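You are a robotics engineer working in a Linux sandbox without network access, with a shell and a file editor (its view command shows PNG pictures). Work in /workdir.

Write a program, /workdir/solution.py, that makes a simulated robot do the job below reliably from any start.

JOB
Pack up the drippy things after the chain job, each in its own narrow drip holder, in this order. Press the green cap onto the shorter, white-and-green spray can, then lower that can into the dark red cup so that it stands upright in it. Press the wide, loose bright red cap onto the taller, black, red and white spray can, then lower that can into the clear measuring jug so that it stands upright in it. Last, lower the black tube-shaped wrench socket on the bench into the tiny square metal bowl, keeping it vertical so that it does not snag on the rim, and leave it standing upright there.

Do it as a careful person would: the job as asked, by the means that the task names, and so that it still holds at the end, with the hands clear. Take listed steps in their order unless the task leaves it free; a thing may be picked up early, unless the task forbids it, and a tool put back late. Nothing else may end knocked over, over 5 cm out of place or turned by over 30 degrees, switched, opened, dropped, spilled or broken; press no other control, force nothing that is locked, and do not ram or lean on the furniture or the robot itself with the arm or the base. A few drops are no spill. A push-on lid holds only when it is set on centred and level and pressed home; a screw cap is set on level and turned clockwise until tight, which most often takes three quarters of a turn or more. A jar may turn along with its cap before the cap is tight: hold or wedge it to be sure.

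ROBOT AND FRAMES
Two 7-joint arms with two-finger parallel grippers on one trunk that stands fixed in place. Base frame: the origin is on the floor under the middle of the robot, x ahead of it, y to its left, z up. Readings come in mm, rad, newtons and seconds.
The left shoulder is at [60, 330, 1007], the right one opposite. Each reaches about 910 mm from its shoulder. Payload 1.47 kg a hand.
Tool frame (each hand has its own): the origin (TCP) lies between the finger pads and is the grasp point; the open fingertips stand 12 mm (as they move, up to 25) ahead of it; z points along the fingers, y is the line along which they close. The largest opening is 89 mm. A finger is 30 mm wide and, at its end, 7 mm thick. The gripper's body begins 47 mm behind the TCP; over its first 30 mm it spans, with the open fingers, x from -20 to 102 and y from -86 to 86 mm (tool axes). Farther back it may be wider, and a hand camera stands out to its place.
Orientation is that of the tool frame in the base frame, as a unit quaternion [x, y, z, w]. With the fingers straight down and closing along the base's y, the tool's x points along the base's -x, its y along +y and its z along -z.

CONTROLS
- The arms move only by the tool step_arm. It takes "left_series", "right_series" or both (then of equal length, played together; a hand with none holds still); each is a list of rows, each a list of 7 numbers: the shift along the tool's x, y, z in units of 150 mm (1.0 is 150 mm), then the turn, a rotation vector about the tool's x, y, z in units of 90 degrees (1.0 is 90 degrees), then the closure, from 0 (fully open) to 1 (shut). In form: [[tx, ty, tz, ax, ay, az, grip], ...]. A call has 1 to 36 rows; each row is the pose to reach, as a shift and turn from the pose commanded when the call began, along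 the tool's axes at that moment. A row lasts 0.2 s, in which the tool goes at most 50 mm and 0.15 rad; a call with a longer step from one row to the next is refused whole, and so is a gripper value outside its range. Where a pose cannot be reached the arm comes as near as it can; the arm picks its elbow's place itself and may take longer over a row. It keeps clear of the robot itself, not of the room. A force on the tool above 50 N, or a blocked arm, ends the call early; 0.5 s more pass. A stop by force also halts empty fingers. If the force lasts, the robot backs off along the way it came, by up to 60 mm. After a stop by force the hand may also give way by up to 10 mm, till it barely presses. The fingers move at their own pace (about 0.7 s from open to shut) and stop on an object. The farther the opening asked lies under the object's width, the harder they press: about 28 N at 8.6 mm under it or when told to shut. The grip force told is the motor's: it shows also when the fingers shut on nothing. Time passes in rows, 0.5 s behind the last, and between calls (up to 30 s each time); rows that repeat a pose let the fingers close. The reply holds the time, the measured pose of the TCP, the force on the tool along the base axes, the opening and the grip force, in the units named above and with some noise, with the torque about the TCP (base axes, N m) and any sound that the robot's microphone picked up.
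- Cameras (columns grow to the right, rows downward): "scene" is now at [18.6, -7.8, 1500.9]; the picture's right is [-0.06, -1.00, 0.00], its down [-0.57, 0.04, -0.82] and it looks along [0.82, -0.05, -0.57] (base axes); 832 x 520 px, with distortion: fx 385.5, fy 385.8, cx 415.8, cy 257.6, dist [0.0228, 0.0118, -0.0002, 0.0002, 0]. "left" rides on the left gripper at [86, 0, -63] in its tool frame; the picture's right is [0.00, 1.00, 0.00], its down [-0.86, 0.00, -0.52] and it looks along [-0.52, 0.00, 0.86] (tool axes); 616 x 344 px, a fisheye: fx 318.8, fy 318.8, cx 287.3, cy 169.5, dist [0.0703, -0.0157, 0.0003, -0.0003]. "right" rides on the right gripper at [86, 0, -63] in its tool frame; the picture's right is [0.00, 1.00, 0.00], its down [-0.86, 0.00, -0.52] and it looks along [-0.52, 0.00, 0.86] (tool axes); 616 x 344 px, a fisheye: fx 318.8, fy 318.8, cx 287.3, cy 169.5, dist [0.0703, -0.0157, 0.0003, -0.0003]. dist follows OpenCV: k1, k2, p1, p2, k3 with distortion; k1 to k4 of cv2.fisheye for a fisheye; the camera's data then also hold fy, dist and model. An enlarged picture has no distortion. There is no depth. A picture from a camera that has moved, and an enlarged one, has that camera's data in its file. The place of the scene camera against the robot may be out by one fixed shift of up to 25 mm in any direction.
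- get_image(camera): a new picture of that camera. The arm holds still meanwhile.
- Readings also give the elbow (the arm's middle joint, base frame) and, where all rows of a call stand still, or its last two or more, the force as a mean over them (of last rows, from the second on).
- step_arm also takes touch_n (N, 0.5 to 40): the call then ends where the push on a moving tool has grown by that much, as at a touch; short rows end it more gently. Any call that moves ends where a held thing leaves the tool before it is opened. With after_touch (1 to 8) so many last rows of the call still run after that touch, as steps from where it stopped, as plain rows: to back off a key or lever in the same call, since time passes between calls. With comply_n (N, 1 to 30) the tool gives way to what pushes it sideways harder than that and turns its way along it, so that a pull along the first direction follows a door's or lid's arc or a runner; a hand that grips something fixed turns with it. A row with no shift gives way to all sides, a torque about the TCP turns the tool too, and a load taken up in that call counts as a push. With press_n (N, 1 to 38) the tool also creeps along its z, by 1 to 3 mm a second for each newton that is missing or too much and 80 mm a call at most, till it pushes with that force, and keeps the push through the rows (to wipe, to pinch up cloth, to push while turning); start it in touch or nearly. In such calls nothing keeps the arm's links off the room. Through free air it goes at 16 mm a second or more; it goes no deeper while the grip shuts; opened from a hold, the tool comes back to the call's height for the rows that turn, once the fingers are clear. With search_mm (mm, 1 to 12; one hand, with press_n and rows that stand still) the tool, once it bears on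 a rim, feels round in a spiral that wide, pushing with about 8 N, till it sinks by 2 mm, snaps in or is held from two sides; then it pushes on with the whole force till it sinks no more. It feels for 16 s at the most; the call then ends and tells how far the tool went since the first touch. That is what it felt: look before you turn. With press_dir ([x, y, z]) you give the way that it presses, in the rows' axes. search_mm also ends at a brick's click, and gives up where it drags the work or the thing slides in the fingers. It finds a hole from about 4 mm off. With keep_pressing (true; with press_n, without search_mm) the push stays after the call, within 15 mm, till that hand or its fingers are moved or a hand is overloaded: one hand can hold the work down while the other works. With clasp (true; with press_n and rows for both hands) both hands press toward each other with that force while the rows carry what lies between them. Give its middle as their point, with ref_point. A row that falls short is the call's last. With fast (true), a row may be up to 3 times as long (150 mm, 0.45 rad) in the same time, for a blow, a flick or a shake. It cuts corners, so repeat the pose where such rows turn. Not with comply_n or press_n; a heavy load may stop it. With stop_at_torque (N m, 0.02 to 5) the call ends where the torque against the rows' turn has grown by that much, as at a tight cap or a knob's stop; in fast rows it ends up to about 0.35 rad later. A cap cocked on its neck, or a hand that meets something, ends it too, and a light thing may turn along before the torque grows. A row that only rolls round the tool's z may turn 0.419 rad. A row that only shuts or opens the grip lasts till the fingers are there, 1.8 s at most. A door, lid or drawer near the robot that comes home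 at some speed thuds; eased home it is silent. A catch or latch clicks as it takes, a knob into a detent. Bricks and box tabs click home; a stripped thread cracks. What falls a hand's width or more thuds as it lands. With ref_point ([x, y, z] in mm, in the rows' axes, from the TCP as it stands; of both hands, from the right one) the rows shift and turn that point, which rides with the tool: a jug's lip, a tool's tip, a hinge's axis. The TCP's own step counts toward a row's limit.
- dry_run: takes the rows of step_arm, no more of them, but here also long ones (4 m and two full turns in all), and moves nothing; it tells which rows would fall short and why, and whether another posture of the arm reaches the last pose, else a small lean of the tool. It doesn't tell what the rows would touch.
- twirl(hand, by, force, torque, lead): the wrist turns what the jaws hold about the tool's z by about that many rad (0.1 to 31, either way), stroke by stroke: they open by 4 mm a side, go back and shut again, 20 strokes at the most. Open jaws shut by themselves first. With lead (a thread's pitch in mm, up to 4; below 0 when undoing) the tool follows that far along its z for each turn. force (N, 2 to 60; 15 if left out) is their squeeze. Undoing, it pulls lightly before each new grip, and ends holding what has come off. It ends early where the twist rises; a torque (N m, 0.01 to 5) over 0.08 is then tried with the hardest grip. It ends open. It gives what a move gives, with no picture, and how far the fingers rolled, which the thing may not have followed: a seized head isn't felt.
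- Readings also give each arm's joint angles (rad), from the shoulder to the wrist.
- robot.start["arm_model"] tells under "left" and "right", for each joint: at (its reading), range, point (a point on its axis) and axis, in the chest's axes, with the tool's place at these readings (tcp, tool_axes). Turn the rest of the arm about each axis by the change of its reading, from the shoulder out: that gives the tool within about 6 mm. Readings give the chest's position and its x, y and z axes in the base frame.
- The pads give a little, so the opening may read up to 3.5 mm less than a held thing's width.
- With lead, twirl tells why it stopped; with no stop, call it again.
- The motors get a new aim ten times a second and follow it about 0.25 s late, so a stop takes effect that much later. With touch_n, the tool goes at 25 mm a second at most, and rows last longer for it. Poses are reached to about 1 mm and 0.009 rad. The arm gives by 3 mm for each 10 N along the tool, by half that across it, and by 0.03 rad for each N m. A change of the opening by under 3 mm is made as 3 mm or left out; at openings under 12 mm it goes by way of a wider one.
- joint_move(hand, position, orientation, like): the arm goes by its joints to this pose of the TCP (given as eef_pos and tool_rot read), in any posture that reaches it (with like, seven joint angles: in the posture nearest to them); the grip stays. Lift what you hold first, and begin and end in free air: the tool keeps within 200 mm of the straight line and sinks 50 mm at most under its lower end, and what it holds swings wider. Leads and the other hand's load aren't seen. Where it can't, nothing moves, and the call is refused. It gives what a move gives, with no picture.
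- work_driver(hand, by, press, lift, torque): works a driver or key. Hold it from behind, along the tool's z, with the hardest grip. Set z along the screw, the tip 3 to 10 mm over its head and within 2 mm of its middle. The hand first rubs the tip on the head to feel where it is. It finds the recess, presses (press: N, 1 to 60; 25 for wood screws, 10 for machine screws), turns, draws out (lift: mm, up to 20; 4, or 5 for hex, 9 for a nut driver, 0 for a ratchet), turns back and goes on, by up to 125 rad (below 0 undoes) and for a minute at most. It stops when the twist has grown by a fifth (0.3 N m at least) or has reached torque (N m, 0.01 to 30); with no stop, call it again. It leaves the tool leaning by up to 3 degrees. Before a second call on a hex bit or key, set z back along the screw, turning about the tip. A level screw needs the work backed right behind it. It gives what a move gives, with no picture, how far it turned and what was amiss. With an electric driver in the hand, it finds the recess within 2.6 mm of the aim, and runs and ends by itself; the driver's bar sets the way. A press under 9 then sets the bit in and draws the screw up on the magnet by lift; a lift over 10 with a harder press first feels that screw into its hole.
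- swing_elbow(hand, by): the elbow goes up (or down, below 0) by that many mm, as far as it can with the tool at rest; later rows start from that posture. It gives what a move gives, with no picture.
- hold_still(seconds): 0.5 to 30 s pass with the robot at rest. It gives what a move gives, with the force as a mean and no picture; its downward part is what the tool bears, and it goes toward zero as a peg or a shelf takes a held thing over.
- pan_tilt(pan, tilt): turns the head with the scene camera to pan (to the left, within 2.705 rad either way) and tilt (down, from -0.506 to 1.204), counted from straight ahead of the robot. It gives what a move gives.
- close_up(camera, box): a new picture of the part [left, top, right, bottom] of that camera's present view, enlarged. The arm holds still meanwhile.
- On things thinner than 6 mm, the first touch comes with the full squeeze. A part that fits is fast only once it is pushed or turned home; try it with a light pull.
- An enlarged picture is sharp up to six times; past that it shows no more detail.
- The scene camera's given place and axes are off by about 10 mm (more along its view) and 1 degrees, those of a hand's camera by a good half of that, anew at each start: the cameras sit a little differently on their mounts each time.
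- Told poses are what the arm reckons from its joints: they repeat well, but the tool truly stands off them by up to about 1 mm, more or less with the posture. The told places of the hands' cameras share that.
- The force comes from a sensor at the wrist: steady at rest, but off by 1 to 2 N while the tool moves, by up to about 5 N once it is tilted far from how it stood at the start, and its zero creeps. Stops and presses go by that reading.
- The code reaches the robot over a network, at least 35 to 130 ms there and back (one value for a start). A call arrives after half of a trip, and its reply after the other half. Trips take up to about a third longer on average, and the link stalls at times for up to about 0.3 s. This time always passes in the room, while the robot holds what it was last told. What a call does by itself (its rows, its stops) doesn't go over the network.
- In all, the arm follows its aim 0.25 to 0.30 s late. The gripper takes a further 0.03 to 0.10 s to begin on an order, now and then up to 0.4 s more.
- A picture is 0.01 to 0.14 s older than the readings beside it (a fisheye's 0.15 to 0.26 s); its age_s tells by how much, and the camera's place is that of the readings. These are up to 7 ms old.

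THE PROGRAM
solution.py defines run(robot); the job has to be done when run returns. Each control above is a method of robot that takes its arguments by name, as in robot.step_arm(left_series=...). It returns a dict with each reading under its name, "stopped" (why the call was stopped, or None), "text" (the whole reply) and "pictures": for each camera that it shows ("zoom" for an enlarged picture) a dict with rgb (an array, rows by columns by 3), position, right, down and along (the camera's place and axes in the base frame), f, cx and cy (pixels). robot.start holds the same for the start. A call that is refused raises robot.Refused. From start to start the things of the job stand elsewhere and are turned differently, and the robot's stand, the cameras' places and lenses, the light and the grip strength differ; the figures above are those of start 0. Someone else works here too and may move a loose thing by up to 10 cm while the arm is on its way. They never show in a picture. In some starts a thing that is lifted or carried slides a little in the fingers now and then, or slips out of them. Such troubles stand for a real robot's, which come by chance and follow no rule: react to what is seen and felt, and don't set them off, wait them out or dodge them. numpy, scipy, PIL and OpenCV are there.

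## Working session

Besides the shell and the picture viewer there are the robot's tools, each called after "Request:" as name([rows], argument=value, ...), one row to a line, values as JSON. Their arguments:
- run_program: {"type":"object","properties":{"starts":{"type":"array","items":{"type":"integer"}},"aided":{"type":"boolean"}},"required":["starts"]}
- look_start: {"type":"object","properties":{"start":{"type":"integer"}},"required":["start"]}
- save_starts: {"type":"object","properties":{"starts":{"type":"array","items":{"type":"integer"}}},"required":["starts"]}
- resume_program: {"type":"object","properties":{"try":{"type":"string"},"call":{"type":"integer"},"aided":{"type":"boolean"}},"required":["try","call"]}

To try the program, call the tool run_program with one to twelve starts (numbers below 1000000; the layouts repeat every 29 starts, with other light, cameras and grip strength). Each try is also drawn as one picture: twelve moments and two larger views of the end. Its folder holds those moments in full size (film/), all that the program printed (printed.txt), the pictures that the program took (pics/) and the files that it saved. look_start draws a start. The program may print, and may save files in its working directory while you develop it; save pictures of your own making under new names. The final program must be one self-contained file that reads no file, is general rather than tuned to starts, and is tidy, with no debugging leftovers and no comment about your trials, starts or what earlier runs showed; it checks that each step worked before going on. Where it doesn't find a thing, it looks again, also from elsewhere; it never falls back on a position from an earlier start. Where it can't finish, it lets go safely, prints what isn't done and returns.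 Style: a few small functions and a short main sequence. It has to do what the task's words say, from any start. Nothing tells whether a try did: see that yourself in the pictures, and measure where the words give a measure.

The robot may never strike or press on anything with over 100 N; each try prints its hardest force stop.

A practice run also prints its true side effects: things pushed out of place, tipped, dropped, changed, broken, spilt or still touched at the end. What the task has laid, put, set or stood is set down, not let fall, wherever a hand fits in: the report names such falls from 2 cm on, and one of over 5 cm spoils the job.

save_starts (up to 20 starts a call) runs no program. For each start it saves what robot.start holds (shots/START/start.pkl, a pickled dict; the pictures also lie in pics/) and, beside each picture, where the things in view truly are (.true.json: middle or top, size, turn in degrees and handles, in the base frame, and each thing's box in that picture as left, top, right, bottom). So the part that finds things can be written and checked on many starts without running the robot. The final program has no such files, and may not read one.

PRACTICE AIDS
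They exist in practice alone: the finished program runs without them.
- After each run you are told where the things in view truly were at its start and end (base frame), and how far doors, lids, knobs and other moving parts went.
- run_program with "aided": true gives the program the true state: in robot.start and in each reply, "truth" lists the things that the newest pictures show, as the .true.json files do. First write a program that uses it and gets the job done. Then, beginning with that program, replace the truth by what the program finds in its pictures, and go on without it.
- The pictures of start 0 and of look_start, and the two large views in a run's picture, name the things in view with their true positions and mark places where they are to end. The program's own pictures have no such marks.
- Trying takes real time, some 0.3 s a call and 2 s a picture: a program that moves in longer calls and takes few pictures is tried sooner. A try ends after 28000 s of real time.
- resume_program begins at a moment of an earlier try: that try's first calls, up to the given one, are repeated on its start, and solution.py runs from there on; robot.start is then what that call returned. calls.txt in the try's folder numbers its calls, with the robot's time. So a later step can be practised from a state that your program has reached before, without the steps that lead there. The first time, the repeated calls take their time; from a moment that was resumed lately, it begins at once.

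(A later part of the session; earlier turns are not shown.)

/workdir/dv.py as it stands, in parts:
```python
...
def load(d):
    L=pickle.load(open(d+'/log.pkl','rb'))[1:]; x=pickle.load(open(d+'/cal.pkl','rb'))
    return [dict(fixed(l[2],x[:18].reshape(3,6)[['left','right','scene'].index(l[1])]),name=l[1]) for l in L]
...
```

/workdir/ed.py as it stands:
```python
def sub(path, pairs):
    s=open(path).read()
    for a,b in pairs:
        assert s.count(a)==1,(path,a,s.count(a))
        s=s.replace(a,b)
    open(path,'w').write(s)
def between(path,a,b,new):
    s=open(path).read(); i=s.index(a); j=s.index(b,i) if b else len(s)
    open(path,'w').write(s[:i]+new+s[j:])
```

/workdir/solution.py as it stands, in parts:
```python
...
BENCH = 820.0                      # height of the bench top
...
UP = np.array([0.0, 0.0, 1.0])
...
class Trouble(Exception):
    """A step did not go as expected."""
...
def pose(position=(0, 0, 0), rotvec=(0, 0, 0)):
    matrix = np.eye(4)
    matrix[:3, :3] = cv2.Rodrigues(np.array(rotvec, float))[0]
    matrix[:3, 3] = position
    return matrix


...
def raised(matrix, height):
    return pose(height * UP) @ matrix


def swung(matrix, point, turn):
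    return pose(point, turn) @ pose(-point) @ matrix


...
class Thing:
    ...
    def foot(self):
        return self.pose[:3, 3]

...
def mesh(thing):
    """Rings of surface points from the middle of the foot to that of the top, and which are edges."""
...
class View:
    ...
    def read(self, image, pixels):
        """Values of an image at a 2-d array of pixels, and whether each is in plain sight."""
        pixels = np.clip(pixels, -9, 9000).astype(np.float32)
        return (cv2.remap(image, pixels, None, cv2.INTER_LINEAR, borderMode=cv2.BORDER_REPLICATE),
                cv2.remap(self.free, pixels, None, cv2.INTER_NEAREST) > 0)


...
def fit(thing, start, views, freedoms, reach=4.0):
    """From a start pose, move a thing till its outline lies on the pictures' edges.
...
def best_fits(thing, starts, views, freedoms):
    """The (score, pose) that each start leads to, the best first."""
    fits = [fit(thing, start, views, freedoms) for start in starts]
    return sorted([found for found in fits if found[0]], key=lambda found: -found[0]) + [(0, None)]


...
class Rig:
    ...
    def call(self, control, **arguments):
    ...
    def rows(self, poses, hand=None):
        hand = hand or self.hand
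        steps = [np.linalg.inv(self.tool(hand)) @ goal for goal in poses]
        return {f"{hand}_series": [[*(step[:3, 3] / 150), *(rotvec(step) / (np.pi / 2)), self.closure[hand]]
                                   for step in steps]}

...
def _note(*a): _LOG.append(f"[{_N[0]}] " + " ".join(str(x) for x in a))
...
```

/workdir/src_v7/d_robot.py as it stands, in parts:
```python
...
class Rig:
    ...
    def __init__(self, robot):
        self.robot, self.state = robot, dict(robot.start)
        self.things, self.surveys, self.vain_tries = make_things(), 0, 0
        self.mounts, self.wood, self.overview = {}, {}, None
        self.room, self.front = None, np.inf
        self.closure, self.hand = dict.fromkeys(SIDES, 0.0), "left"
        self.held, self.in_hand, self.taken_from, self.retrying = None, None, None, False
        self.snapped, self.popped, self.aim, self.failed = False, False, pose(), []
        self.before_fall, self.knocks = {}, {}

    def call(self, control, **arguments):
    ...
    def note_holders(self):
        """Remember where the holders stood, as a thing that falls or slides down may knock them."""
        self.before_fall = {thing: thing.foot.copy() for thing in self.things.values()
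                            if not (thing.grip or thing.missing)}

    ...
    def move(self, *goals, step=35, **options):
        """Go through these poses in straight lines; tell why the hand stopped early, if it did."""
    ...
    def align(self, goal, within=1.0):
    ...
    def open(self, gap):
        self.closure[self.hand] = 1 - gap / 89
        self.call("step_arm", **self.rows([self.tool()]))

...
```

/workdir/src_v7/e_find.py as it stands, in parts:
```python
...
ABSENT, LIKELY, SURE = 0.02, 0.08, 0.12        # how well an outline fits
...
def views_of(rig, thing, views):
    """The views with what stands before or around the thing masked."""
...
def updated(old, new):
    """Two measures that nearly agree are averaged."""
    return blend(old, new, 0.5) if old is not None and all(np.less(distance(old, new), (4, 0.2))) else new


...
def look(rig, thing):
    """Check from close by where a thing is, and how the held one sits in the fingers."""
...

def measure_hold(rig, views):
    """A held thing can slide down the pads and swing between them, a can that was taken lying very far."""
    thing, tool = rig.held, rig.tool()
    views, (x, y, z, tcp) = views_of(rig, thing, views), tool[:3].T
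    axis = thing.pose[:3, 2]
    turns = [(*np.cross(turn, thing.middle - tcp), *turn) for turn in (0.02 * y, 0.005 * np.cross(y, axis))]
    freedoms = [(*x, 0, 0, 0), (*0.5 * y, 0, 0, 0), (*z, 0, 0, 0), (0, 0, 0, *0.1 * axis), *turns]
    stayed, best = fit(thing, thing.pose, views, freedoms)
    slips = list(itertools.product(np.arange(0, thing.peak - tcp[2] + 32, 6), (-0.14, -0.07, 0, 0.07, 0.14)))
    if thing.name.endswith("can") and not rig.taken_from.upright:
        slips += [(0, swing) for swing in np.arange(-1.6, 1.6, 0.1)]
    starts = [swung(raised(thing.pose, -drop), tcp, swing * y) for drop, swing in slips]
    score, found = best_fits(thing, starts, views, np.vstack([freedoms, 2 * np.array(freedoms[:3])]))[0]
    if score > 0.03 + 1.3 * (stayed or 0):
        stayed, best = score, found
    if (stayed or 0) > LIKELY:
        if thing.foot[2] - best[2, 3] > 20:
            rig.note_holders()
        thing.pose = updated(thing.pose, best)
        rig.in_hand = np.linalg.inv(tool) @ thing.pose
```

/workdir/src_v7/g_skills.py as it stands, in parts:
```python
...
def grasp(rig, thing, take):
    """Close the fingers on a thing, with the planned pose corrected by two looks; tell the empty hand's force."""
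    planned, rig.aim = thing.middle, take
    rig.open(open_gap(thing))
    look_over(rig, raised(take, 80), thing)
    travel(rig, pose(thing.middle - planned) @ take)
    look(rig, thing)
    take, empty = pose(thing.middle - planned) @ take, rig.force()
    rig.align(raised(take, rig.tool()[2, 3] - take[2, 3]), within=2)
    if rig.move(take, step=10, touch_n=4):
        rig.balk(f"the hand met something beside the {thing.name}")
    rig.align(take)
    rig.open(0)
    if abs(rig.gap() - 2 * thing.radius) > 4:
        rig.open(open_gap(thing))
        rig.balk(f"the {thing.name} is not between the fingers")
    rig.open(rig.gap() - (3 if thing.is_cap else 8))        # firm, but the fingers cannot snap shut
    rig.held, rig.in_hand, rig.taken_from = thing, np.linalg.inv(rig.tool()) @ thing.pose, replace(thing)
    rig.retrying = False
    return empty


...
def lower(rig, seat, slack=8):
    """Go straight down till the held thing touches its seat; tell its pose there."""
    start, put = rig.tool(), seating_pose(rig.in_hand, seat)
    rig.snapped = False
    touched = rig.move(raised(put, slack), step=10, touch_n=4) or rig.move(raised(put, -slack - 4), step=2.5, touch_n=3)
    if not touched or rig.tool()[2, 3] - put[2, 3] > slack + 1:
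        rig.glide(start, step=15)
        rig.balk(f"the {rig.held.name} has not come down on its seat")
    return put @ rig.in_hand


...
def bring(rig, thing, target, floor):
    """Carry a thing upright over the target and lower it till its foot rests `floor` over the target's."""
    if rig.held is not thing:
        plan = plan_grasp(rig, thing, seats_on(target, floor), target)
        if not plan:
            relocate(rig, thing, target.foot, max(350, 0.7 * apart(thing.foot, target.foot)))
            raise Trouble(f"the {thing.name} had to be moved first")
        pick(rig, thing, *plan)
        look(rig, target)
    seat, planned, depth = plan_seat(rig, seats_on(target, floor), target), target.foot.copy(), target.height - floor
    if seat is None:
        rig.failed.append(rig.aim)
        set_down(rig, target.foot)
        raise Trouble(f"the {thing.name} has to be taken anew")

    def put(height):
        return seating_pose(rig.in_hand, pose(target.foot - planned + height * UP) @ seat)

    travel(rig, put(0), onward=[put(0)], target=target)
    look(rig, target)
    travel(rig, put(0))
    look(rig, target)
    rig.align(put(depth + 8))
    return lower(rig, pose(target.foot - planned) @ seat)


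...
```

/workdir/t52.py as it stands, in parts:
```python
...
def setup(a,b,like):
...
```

View /workdir/my/m.png

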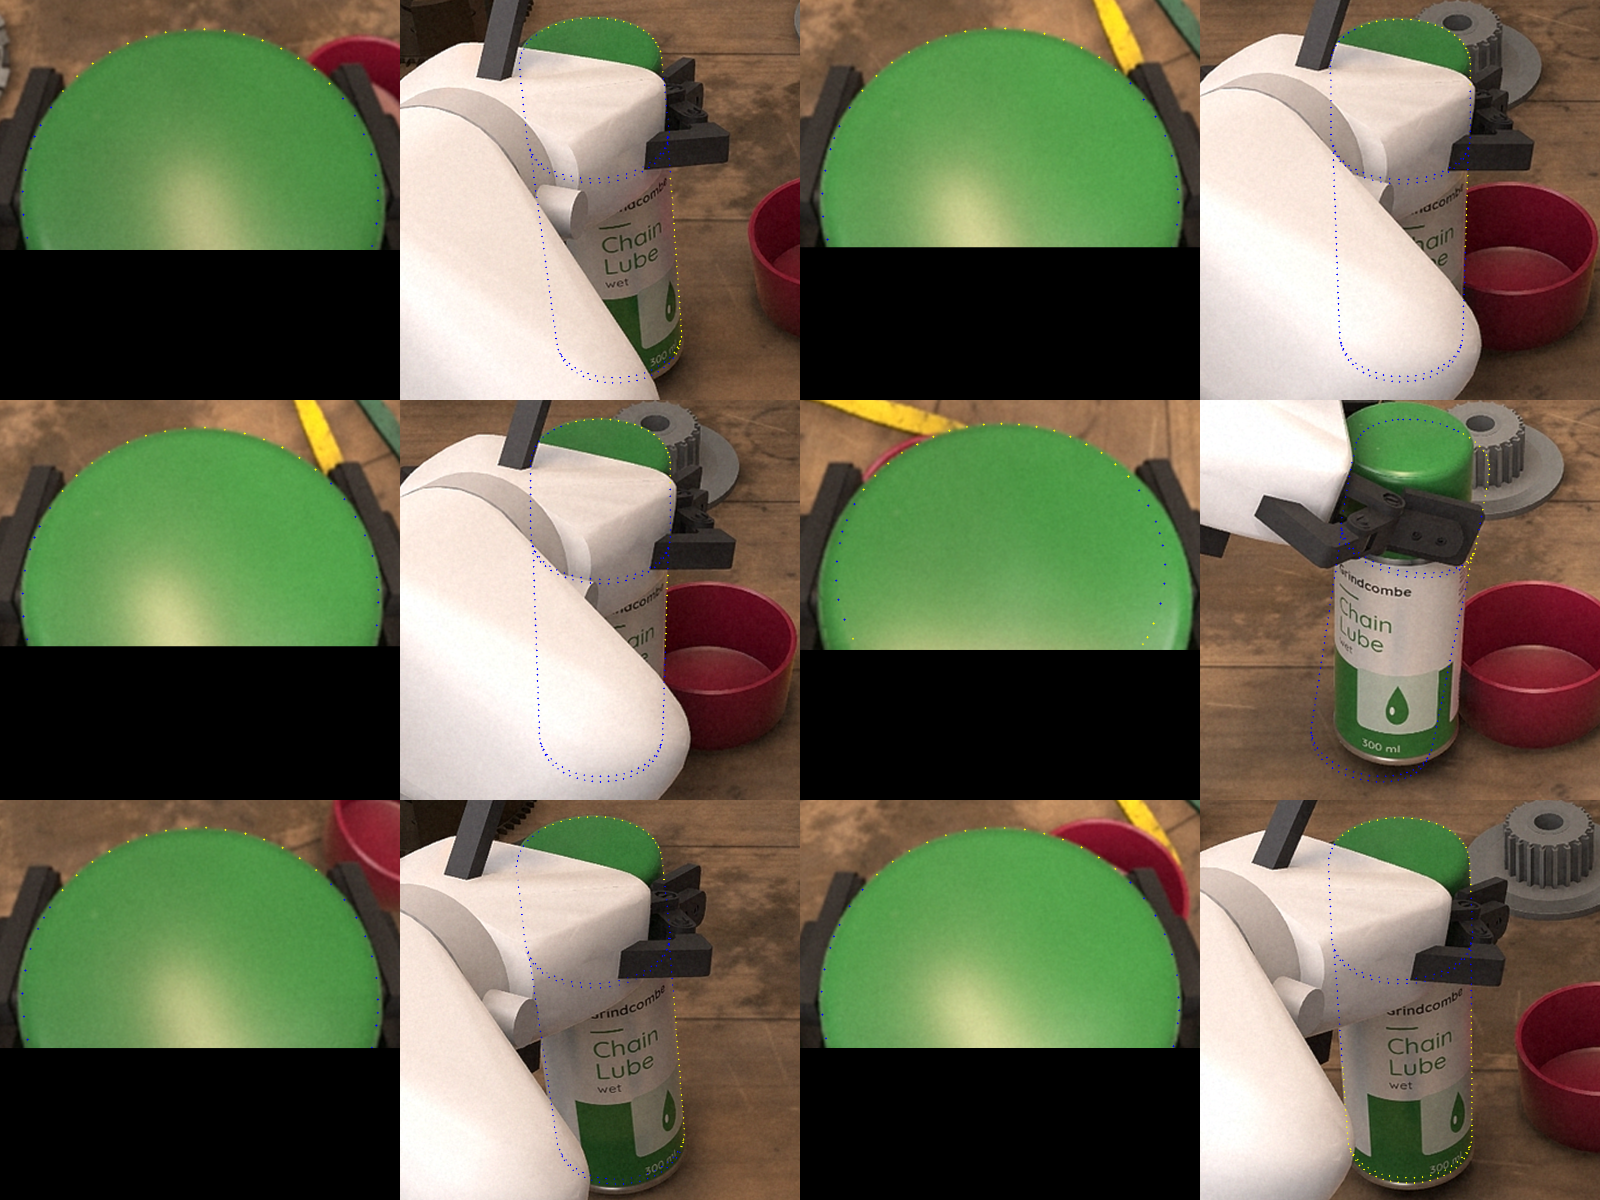

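```bash
cd /workdir && cat > e60.py <<'E'
from ed import *
between('src/e_find.py','def measure_hold(rig, views):',None,'') if False else None
s=open('src/e_find.py').read()
i=s.index('def measure_hold(rig, views):')
tail=s[i:]
print(repr(tail[-200:]))
new='''def slipped_poses(rig, drops, shifts):
    """Where the held thing gets by sliding down and along the pads and swinging between them.
    A can that was taken lying may swing very far."""
    thing, (_, y, _, tcp) = rig.held, rig.tool()[:3].T
    slips = list(itertools.product(drops, shifts, (-0.14, -0.07, 0, 0.07, 0.14)))
    if thing.name.endswith("can") and not rig.taken_from.upright:
        slips += [(0, 0, swing) for swing in np.arange(-1.6, 1.6, 0.1)]
    return [swung(pose(shift * np.cross(UP, y) - drop * UP) @ thing.pose, tcp, swing * y)
            for drop, shift, swing in slips]


def measure_hold(rig, views):
    """See how the held thing sits in the fingers. If it has left its place there and is not made out,
    it is reckoned to hang as low as it can, with leeway upward."""
    thing, tool, before = rig.held, rig.tool(), rig.held.foot[2]
    views, (x, y, z, tcp), axis = views_of(rig, thing, views), tool[:3].T, thing.pose[:3, 2]
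    turns = [(*np.cross(turn, thing.middle - tcp), *turn) for turn in (0.02 * y, 0.005 * np.cross(y, axis))]
    freedoms = [(*x, 0, 0, 0), (*0.5 * y, 0, 0, 0), (*z, 0, 0, 0), (0, 0, 0, *0.1 * axis), *turns]
    stayed, best = fit(thing, thing.pose, views, freedoms)
    farthest = max(1, min(thing.peak - tcp[2] + 30, mesh(thing)[0][..., 2].min() - BENCH + 4))
    shifts = [0] if stayed is None or stayed > LIKELY else range(-21, 22, 7)
    starts = slipped_poses(rig, np.arange(-rig.leeway, farthest, 6), shifts)
    score, found = best_fits(thing, starts, views, np.vstack([freedoms, 2 * np.array(freedoms[:3])]))[0]
    if score > max(LIKELY, 0.03 + 1.3 * (stayed or 0)):
        stayed, best = score, found
    if (stayed or 0) > LIKELY:
        thing.pose, rig.leeway = updated(thing.pose, best), 0
    elif (stayed or 0) < -ABSENT:
        thing.pose, rig.leeway = raised(thing.pose, -farthest), rig.leeway + farthest
    if thing.foot[2] < before - 20:
        rig.note_holders()
    rig.in_hand = np.linalg.inv(tool) @ thing.pose


'''
open('src/e_find.py','w').write(s[:i]+new)
sub('src/d_robot.py',[("        self.before_fall, self.knocks = {}, {}\n","        self.before_fall, self.knocks, self.leeway = {}, {}, 0\n")])
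sub('src/g_skills.py',[
("    rig.retrying = False\n    return empty","    rig.retrying, rig.leeway = False, 0\n    return empty"),
("""    touched = rig.move(raised(put, slack), step=10, touch_n=4) or rig.move(raised(put, -slack - 4), step=2.5, touch_n=3)
""","""    touched = (rig.move(raised(put, slack), step=10, touch_n=4)
               or rig.move(raised(put, -slack - 4 - rig.leeway), step=2.5, touch_n=3))
"""),
("""    look(rig, target)
    rig.align(put(depth + 8))
""","""    look(rig, target)
    if rig.leeway:
        raise Trouble(f"the {thing.name} is not made out in the fingers")
    rig.align(put(depth + 8))
"""),
])
E
python e60.py; ./build.sh; grep -n -A4 "rig.in_hand = np.linalg.inv(tool)" solution.py
cat > t54.py <<'E'
from t52 import *
from multiprocessing import Pool
PAIRS=[(139,115),(145,120),(149,124),(161,124),(166,124),(171,120),(183,120),(188,124),(193,115),(208,115),(214,120),(226,115)]
def one(p):
    a,like=p
    rig,th,V=setup(f'{a}_left',f'{a+1}_zoom',like); t0=time.time(); measure_hold(rig,V)
    return f'{a} foot {th.foot} tilt {np.degrees(np.arccos(th.pose[2,2])):.1f} grip {np.linalg.inv(rig.in_hand)[:3,3]} leeway {rig.leeway:.0f} cpu {time.time()-t0:.1f}'
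if __name__=='__main__':
    print('\n'.join(Pool(os.cpu_count()).map(one,PAIRS)))
E
python t54.py; python t51.py 042 044
```

```text
'ayed or 0) > LIKELY:\n        if thing.foot[2] - best[2, 3] > 20:\n            rig.note_holders()\n        thing.pose = updated(thing.pose, best)\n        rig.in_hand = np.linalg.inv(tool) @ thing.pose\n\n\n'
1503 solution.py
848:    rig.in_hand = np.linalg.inv(tool) @ thing.pose
849-
850-
851-# ---------------------------------------------------------------- planning
852-
139 foot [674.96 209.99 856.75] tilt 0.4 grip [ -5.05  -3.97 105.42] leeway 0 cpu 0.8
145 foot [668.49 152.37 832.19] tilt 3.7 grip [  7.32   5.42 149.09] leeway 0 cpu 6.9
149 foot [698.75  50.03 836.47] tilt 3.5 grip [  7.9    5.79 148.26] leeway 0 cpu 6.4
161 foot [695.41  49.45 837.91] tilt 4.4 grip [  8.24   6.28 147.68] leeway 0 cpu 5.4
166 foot [715.02  82.82 840.41] tilt 9.5 grip [  8.24   6.36 148.62] leeway 0 cpu 7.2
171 foot [677.02 156.75 823.4 ] tilt 2.7 grip [  7.41   6.11 148.16] leeway 0 cpu 5.6
183 foot [705.17  91.31 833.58] tilt 2.3 grip [  7.03   5.23 146.32] leeway 0 cpu 5.9
188 foot [738.7    4.34 839.38] tilt 2.3 grip [  7.5    5.23 145.74] leeway 0 cpu 7.2
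193 foot [530.2  156.91 823.06] tilt 2.5 grip [  6.63   4.35 147.38] leeway 0 cpu 6.8
208 foot [774.46 -40.65 841.26] tilt 2.5 grip [  7.46   6.17 143.39] leeway 0 cpu 10.1
214 foot [634.73  13.07 825.23] tilt 1.8 grip [  6.82   5.12 144.83] leeway 0 cpu 7.0
226 foot [624.45 349.49 826.74] tilt 3.5 grip [  7.13   5.29 143.3 ] leeway 0 cpu 5.9
green cap 44 cpu 2.5 worst [('042212', 62, 1.1), ('042212', 54, 1.0), ('042212', 57, 1.0), ('042224', 54, 1.0), ('042224', 57, 1.0)]
short can 48 cpu 5.6 worst [('042218', 123, 1.3), ('042224', 114, 1.1), ('042224', 117, 1.1), ('042116', 99, 1.0), ('042116', 102, 1.0)]
red cap 44 cpu 1.0 worst [('042216', 141, 1.2), ('042216', 144, 1.2), ('042218', 171, 1.0), ('042216', 153, 0.9), ('042116', 145, 0.8)]
tall can 47 cpu 1.8 worst [('042224', 266, 1.2), ('042224', 269, 1.2), ('042212', 245, 1.0), ('042216', 202, 0.9), ('042103', 193, 0.8)]
socket 44 cpu 0.4 worst [('042216', 244, 1.3), ('042216', 247, 1.3), ('042216', 252, 1.2), ('042212', 287, 1.1), ('042226', 258, 1.1)]
```

```bash
cd /workdir && cat > e61.py <<'E'
from ed import *
sub('src/e_find.py',[("""    starts = slipped_poses(rig, np.arange(-rig.leeway, farthest, 6), shifts)
    score, found = best_fits(thing, starts, views, np.vstack([freedoms, 2 * np.array(freedoms[:3])]))[0]
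""","""    starts = slipped_poses(rig, np.arange(-rig.leeway, farthest, 6), shifts)
    for _ in range(3):
        fits = best_fits(thing, starts, views, np.vstack([freedoms, 2 * np.array(freedoms[:3])]))
        (score, found), starts = fits[0], [rough for _, rough in fits[:-1][:3 * len(shifts)]]
""")])
E
python e61.py; ./build.sh; python t54.py; python t51.py 042 044
```

```text
1505 solution.py
139 foot [674.96 209.99 856.75] tilt 0.4 grip [ -5.05  -3.97 105.42] leeway 0 cpu 1.0
145 foot [673.26 152.46 831.27] tilt 2.2 grip [  6.93   4.94 149.54] leeway 0 cpu 6.6
149 foot [700.25  49.66 835.86] tilt 3.1 grip [  7.55   5.48 148.71] leeway 0 cpu 8.3
161 foot [696.51  48.58 837.41] tilt 4.0 grip [  8.45   5.29 148.02] leeway 0 cpu 8.0
166 foot [720.43  50.59 835.29] tilt 2.1 grip [  6.09   4.17 149.84] leeway 0 cpu 7.9
171 foot [675.97 156.55 823.38] tilt 3.2 grip [  7.61   5.76 148.29] leeway 0 cpu 7.5
183 foot [707.14  91.19 833.56] tilt 1.6 grip [  6.75   5.62 146.17] leeway 0 cpu 8.5
188 foot [738.13   4.04 839.54] tilt 2.4 grip [  7.9    4.92 145.6 ] leeway 0 cpu 9.9
193 foot [529.74 156.24 823.69] tilt 2.4 grip [  7.11   4.66 146.74] leeway 0 cpu 8.3
208 foot [774.46 -40.77 841.05] tilt 2.5 grip [  7.4    5.85 143.61] leeway 0 cpu 10.3
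214 foot [634.65  13.19 825.  ] tilt 2.0 grip [  6.45   4.89 145.1 ] leeway 0 cpu 8.1
226 foot [625.22 349.45 826.64] tilt 3.2 grip [  7.08   5.25 143.31] leeway 0 cpu 6.3
green cap 44 cpu 2.8 worst [('042224', 57, 11.9), ('042224', 54, 1.2), ('042212', 62, 1.1), ('042212', 54, 1.0), ('042212', 57, 1.0)]
short can 48 cpu 6.4 worst [('042218', 123, 1.3), ('042224', 114, 1.3), ('042230', 127, 1.3), ('042224', 117, 1.2), ('042116', 99, 1.0)]
red cap 44 cpu 0.8 worst [('042216', 144, 1.2), ('042216', 141, 1.0), ('042218', 171, 1.0), ('042216', 153, 0.9), ('042116', 145, 0.8)]
tall can 47 cpu 1.8 worst [('042224', 266, 1.2), ('042224', 269, 1.2), ('042212', 245, 1.0), ('042216', 202, 0.9), ('042103', 193, 0.8)]
socket 44 cpu 0.5 worst [('042216', 244, 1.3), ('042216', 247, 1.3), ('042216', 252, 1.2), ('042212', 287, 1.1), ('042226', 258, 1.1)]
```

```bash
cd /workdir && cat > t55.py <<'E'
from t52 import *
from multiprocessing import Pool
PAIRS=[(145,120),(149,124),(161,124),(171,120),(183,120),(188,124)]
def one(p):
    a,like=p; out=[]
    rig,th,V=setup(f'{a}_left',f'{a+1}_zoom',like)
    tool=rig.tool(); views,(x,y,z,tcp)=views_of(rig,th,V),tool[:3].T; axis=th.pose[:3,2]; side=np.cross(y,axis)
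    for sd in (0.005,0.02):
        turns = [(*np.cross(turn, th.middle - tcp), *turn) for turn in (0.02 * y, sd * side)]
        fr = [(*x, 0, 0, 0), (*0.5 * y, 0, 0, 0), (*z, 0, 0, 0), *turns]; fr=np.vstack([fr,2*np.array(fr[:3])])
        row=[]
        for sw in (-0.14,-0.07,0,0.07,0.14):
            starts=[swung(pose(s*np.cross(UP,y)-d*UP)@th.pose,tcp,sw*y) for d in (36,42,48,54) for s in range(-21,22,7)]
            sc,f=best_fits(th,starts,views,fr)[0]; ax=f[:3,2]
            row.append(f'{sc:.2f}({np.degrees(ax@side):.1f},{np.degrees(ax@y):.1f})')
        out.append(f'{a} {sd} '+' '.join(row))
    return '\n'.join(out)
if __name__=='__main__':
    print('\n'.join(Pool(os.cpu_count()).map(one,PAIRS)))
E
python t55.py; grep -E "hold short" runs/042_start{7,212,224,230,218}/log.txt runs/040_*/log.txt | awk -F'grip' '{print $0}' | grep -v "10[3-7]\.[0-9]\] tilt 0\.[0-4]" | cut -c1-170
```

```text
145 0.005 0.15(-8.5,-0.0) 0.19(-3.8,-0.0) 0.18(-2.0,0.1) 0.11(2.4,-0.0) 0.08(6.0,-0.1)
145 0.02 0.16(-8.4,0.3) 0.19(-3.7,-0.0) 0.18(-1.5,0.6) 0.14(1.6,1.7) 0.08(6.0,-0.1)
149 0.005 0.17(-8.5,-0.1) 0.24(-3.7,-0.1) 0.22(-1.6,-0.0) 0.14(1.3,0.1) 0.13(7.7,-0.1)
149 0.02 0.19(-6.8,-0.9) 0.24(-3.8,-0.5) 0.23(-1.2,0.4) 0.21(2.5,1.6) 0.12(7.7,-0.2)
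161 0.005 0.19(-8.4,-0.1) 0.24(-3.3,-0.1) 0.23(-1.6,0.0) 0.16(1.3,0.1) 0.14(6.3,-0.0)
161 0.02 0.20(-7.1,-1.0) 0.25(-4.5,-0.6) 0.24(-1.0,0.4) 0.22(1.9,1.3) 0.13(6.3,0.1)
171 0.005 0.20(-8.6,-0.0) 0.22(-3.0,-0.2) 0.20(-1.9,0.1) 0.11(3.8,-0.0) 0.09(6.1,0.0)
171 0.02 0.21(-8.5,0.3) 0.21(-3.4,-0.5) 0.22(-1.3,0.7) 0.20(1.1,2.0) 0.09(6.1,0.3)
183 0.005 0.17(-6.8,-0.1) 0.26(-2.6,-0.2) 0.26(-1.9,0.0) 0.16(3.4,-0.0) 0.11(5.2,0.0)
183 0.02 0.18(-6.9,-0.7) 0.26(-3.0,-0.6) 0.25(-1.4,0.4) 0.22(0.9,1.6) 0.13(5.2,0.8)
188 0.005 0.11(-6.3,-0.1) 0.21(-2.1,-0.3) 0.20(-0.8,0.1) 0.10(2.3,-0.1) 0.06(5.5,-0.0)
188 0.02 0.09(-6.6,-0.4) 0.24(-2.7,-1.0) 0.23(-0.5,0.6) 0.10(2.4,-0.2) 0.05(5.2,0.3)
runs/042_start7/log.txt:[159] hold short can [0.12, 0.15, 0.12, 0.12] grip [2.6, 0.0, 114.4] tilt 90.2 err [-0.9, 0.2, 0.3] truetilt 90 axis [1.0, -0.2, -0.0]
runs/042_start7/log.txt:[164] hold short can [0.19, 0.2, 0.19, 0.19] grip [2.6, -0.0, 114.1] tilt 0.2 err [-0.2, -0.3, -1.0] truetilt 0
runs/042_start212/log.txt:[98] hold short can [-0.03, 0.2, 0.19, 0.18] grip [-7.0, 1.0, 140.7] tilt 0.0 err [-2.4, 0.3, 0.7] truetilt 0
runs/042_start212/log.txt:[122] hold short can [-0.06, 0.18, 0.17, 0.16] grip [-3.4, 0.5, 141.0] tilt 0.2 err [-2.0, 0.5, 1.2] truetilt 0
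runs/042_start224/log.txt:[122] hold short can [0.01, 0.21, 0.2, 0.17] grip [-5.4, 1.8, 151.5] tilt 4.0 err [-1.1, -0.8, 0.3] truetilt 3
runs/042_start224/log.txt:[126] hold short can [0.21, 0.21, 0.2, 0.19] grip [-5.3, 1.8, 151.7] tilt 0.4 err [-1.6, -1.1, 0.8] truetilt 1
runs/042_start230/log.txt:[115] hold short can [0.1, 0.14, 0.11, 0.1] grip [-7.0, 1.1, 105.7] tilt 0.5 err [-1.2, 0.4, 0.8] truetilt 0
runs/042_start230/log.txt:[118] hold short can [0.13, 0.15, 0.13, 0.12] grip [-7.2, 1.4, 105.7] tilt 0.6 err [-1.1, 0.1, 0.7] truetilt 0
runs/042_start230/log.txt:[123] hold short can [0.15, 0.16, 0.15, 0.14] grip [-7.2, 1.6, 105.7] tilt 0.5 err [-0.6, 0.1, 0.9] truetilt 0
runs/040_start103/log.txt:[105] hold short can [0.18, 0.19, 0.18, 0.14] grip [-4.5, -2.1, 108.0] tilt 0.2 err [0.2, -0.3, 1.9] truetilt 1
runs/040_start7/log.txt:[105] hold short can [-0.01, 0.21, 0.2, 0.2] grip [-3.2, 1.4, 115.4] tilt 1.5 err [-1.4, -0.7, 1.2] truetilt 1
```

```bash
cd /workdir && cat > e62.py <<'E'
from ed import *
sub('src/e_find.py',[("""    for _ in range(3):
        fits = best_fits(thing, starts, views, np.vstack([freedoms, 2 * np.array(freedoms[:3])]))
        (score, found), starts = fits[0], [rough for _, rough in fits[:-1][:3 * len(shifts)]]
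""","""    score, found = best_fits(thing, starts, views, np.vstack([freedoms, 2 * np.array(freedoms[:3])]))[0]
""")])
E
python e62.py; cat > harness9.py <<'E'

# ======== test only: let the short can slide in the fingers; blind the search for some looks
_travel, _slipped, _T = travel, slipped_poses, dict(done=False, blind=0)
def travel(rig, *goals, **k):
    _travel(rig, *goals, **k)
    if k.get('target') and rig.held.name == 'short can' and not _T['done']:
        _T['done'] = True
        closure, held, here = rig.closure[rig.hand], rig.held, rig.tool()
        forward = np.cross(UP, here[:3, 1])
        rig.held = None
        rig.open(70); rig.move(pose(-9 * forward * np.sign(forward[0]) * -1) @ here)
        rig.closure[rig.hand] = closure; rig.call("step_arm", **rig.rows([rig.tool()]))
        rig.held = held
        _T['blind'] = (0, 1, 99)[int(abs(rig.robot.start['left_eef_pos'][0]) * 10) % 3]
        _note('HARNESS slide, blind', _T['blind'])
def slipped_poses(rig, *a):
    if rig.held.name == 'short can' and _T['blind'] > 0 and rig.taken_from.foot is not None:
        _T['blind'] -= 1
        return []
    return _slipped(rig, *a)
_let_go = let_go
def let_go(rig, resting):
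    _T['blind'] = 0
    _let_go(rig, resting)
E
./build.sh && cat harness9.py >> solution.py && python - <<'E'
import pickle,glob
for d in sorted(glob.glob('runs/04[0124]_*')):
    try: st,_=pickle.load(open(d+'/rec.pkl','rb')); print(d[5:],int(abs(st['left_eef_pos'][0])*10)%3,end='; ')
    except Exception as e: pass
E
```

```text
1503 solution.py
040_start103 0; 040_start216 1; 040_start218 0; 040_start224 0; 040_start226 0; 040_start227 0; 040_start230 0; 040_start7 0; 041_start229 1; 041_start233 1; 041_start235 1; 042_start103 0; 042_start116 2; 042_start212 2; 042_start215 2; 042_start216 1; 042_start218 0; 042_start224 0; 042_start226 0; 042_start230 0; 042_start7 0; 044_start240 2; 
```

Request:
run_program(starts=[226,218,229,233,240,116], aided=true)

```text
start 226: the program ran to its end; ended at 544 s after 378 calls; force stops 0; side effects: none; picture: runs/045_start226/film.png
truly, at the start (base frame, mm): chain lube can middle [467.0, 218.0, 901.0], turned 97.0 degrees; dark red parts cup middle [757.0, 70.0, 843.0], turned 159.0 degrees; spray can middle [646.0, -396.0, 909.0], turned 104.0 degrees; measuring jug middle [591.0, -159.0, 892.0], turned 83.0 degrees; extra-large impact socket middle [481.0, 129.0, 840.0], turned -93.0 degrees; float bowl middle [618.0, 58.0, 832.0], turned 94.0 degrees
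truly, at the end (base frame, mm): chain lube can middle [740.0, -6.0, 905.0], turned -52.0 degrees; dark red parts cup middle [739.0, -6.0, 843.0], turned 158.0 degrees; spray can middle [589.0, -173.0, 913.0], turned 134.0 degrees; measuring jug middle [591.0, -159.0, 892.0], turned 83.0 degrees; extra-large impact socket middle [618.0, 58.0, 844.0], turned -112.0 degrees; float bowl middle [618.0, 58.0, 832.0], turned 94.0 degrees
truly, parts that move: left workbench drawer slides from 0 (shut) to 545 (open) mm: 0 at the start, 0 to 0 on the way, 0 at the end; right workbench drawer slides from 0 (shut) to 545 (open) mm: 0 at the start, 0 to 0 on the way, 0 at the end; degreaser spray trigger turns from 0 (shut) to 20 (open) degrees: -0 at the start, -0 to -0 on the way, -0 at the end
the short can has left the fingers
no free way

start 218: the program ran to its end; ended at 350 s after 248 calls; force stops 0; side effects: none; picture: runs/045_start218/film.png
truly, at the start (base frame, mm): chain lube can middle [502.0, 258.0, 901.0], turned 54.0 degrees; dark red parts cup middle [784.0, 11.0, 843.0], turned -91.0 degrees; spray can middle [720.0, -232.0, 909.0], turned 38.0 degrees; measuring jug middle [586.0, -229.0, 892.0], turned 95.0 degrees; extra-large impact socket middle [553.0, 109.0, 840.0], turned 12.0 degrees; float bowl middle [648.0, 143.0, 832.0], turned 82.0 degrees
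truly, at the end (base frame, mm): chain lube can middle [886.0, 197.0, 853.0], turned -80.0 degrees; dark red parts cup middle [784.0, 11.0, 843.0], turned -91.0 degrees; spray can middle [720.0, -232.0, 909.0], turned 38.0 degrees; measuring jug middle [586.0, -229.0, 892.0], turned 95.0 degrees; extra-large impact socket middle [553.0, 109.0, 840.0], turned 12.0 degrees; float bowl middle [648.0, 143.0, 832.0], turned 82.0 degrees; lid middle [590.0, -370.0, 846.0], turned 0.0 degrees
truly, parts that move: right workbench drawer slides from 0 (shut) to 545 (open) mm: 0 at the start, 0 to 0 on the way, 0 at the end; left workbench drawer slides from 0 (shut) to 545 (open) mm: 0 at the start, 0 to 0 on the way, 0 at the end
the green cap has left the fingers
the short can has left the fingers
no way to take the short can
no way to take the short can
no way to take the short can
no way to take the short can
no way to take the short can
no way to take the short can
not done: short can to cup
not done: red cap to tall can
not done: tall can to jug
not done: socket to bowl

start 229: the program ran to its end; ended at 384 s after 274 calls; force stops 0; side effects: none; picture: runs/045_start229/film.png
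truly, at the start (base frame, mm): chain lube can middle [682.0, 237.0, 901.0], turned -143.0 degrees; dark red parts cup middle [706.0, 112.0, 843.0], turned -178.0 degrees; spray can middle [512.0, -165.0, 909.0], turned 106.0 degrees; measuring jug middle [558.0, 17.0, 892.0], turned -92.0 degrees; extra-large impact socket middle [491.0, 322.0, 840.0], turned -122.0 degrees; float bowl middle [594.0, 307.0, 832.0], turned -108.0 degrees
truly, at the end (base frame, mm): chain lube can middle [707.0, 113.0, 905.0], turned 149.0 degrees; dark red parts cup middle [707.0, 112.0, 843.0], turned -179.0 degrees; spray can middle [558.0, 31.0, 913.0], turned 125.0 degrees; measuring jug middle [558.0, 17.0, 892.0], turned -92.0 degrees; extra-large impact socket middle [594.0, 307.0, 844.0], turned -122.0 degrees; float bowl middle [594.0, 307.0, 832.0], turned -108.0 degrees
truly, parts that move: right workbench drawer slides from 0 (shut) to 545 (open) mm: 0 at the start, 0 to 0 on the way, 0 at the end; left workbench drawer slides from 0 (shut) to 545 (open) mm: 0 at the start, 0 to 0 on the way, 0 at the end

start 233: the program ran to its end; ended at 467 s after 334 calls; force stops 0; side effects: none; picture: runs/045_start233/film.png
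truly, at the start (base frame, mm): chain lube can middle [528.0, 186.0, 901.0], turned 47.0 degrees; dark red parts cup middle [790.0, 124.0, 843.0], turned 39.0 degrees; spray can middle [601.0, -278.0, 909.0], turned 154.0 degrees; measuring jug middle [634.0, -129.0, 892.0], turned -21.0 degrees; extra-large impact socket middle [632.0, 246.0, 840.0], turned 60.0 degrees; float bowl middle [681.0, 25.0, 832.0], turned -115.0 degrees
truly, at the end (base frame, mm): chain lube can middle [791.0, 122.0, 905.0], turned 42.0 degrees; dark red parts cup middle [790.0, 124.0, 843.0], turned 38.0 degrees; spray can middle [618.0, -123.0, 913.0], turned 162.0 degrees; measuring jug middle [634.0, -129.0, 892.0], turned -21.0 degrees; extra-large impact socket middle [680.0, 23.0, 844.0], turned 42.0 degrees; float bowl middle [681.0, 25.0, 832.0], turned -115.0 degrees
truly, parts that move: right workbench drawer slides from 0 (shut) to 545 (open) mm: 0 at the start, 0 to 0 on the way, 0 at the end; left workbench drawer slides from 0 (shut) to 545 (open) mm: 0 at the start, 0 to 0 on the way, 0 at the end
the short can is not made out in the fingers

start 240: the program ran to its end; ended at 373 s after 280 calls; force stops 0; side effects: none; picture: runs/045_start240/film.png
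truly, at the start (base frame, mm): chain lube can middle [674.0, 208.0, 901.0], turned -46.0 degrees; dark red parts cup middle [722.0, 41.0, 843.0], turned 109.0 degrees; spray can middle [682.0, -266.0, 909.0], turned 176.0 degrees; measuring jug middle [547.0, -146.0, 892.0], turned 99.0 degrees; extra-large impact socket middle [587.0, 258.0, 840.0], turned 118.0 degrees; float bowl middle [582.0, 66.0, 832.0], turned 126.0 degrees
truly, at the end (base frame, mm): chain lube can middle [718.0, 44.0, 905.0], turned -72.0 degrees; dark red parts cup middle [722.0, 41.0, 843.0], turned 109.0 degrees; spray can middle [552.0, -158.0, 913.0], turned -173.0 degrees; measuring jug middle [547.0, -146.0, 892.0], turned 99.0 degrees; extra-large impact socket middle [582.0, 66.0, 844.0], turned 99.0 degrees; float bowl middle [582.0, 66.0, 832.0], turned 126.0 degrees
truly, parts that move: right workbench drawer slides from 0 (shut) to 545 (open) mm: 0 at the start, 0 to 0 on the way, 0 at the end; left workbench drawer slides from 0 (shut) to 545 (open) mm: 0 at the start, 0 to 0 on the way, 0 at the end
no free way

start 116: the program ran to its end; ended at 687 s after 450 calls; force stops 0; side effects: none; picture: runs/045_start116/film.png
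truly, at the start (base frame, mm): chain lube can middle [652.0, 153.0, 901.0], turned 60.0 degrees; dark red parts cup middle [795.0, 74.0, 843.0], turned -77.0 degrees; spray can middle [671.0, -512.0, 909.0], turned -25.0 degrees; measuring jug middle [601.0, -143.0, 892.0], turned -105.0 degrees; extra-large impact socket middle [563.0, 190.0, 840.0], turned -53.0 degrees; float bowl middle [651.0, 15.0, 832.0], turned 157.0 degrees
truly, at the end (base frame, mm): chain lube can middle [798.0, 74.0, 905.0], turned -144.0 degrees; dark red parts cup middle [797.0, 74.0, 843.0], turned -99.0 degrees; spray can middle [607.0, -129.0, 913.0], turned 15.0 degrees; measuring jug middle [601.0, -143.0, 892.0], turned -105.0 degrees; extra-large impact socket middle [652.0, 16.0, 844.0], turned -68.0 degrees; float bowl middle [651.0, 15.0, 832.0], turned 157.0 degrees
truly, parts that move: right workbench drawer slides from 0 (shut) to 545 (open) mm: 0 at the start, 0 to 0 on the way, 0 at the end; left workbench drawer slides from 0 (shut) to 545 (open) mm: 0 at the start, 0 to 0 on the way, 0 at the end
the short can has left the fingers
the short can has left the fingers
the hand met something beside the short can
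```

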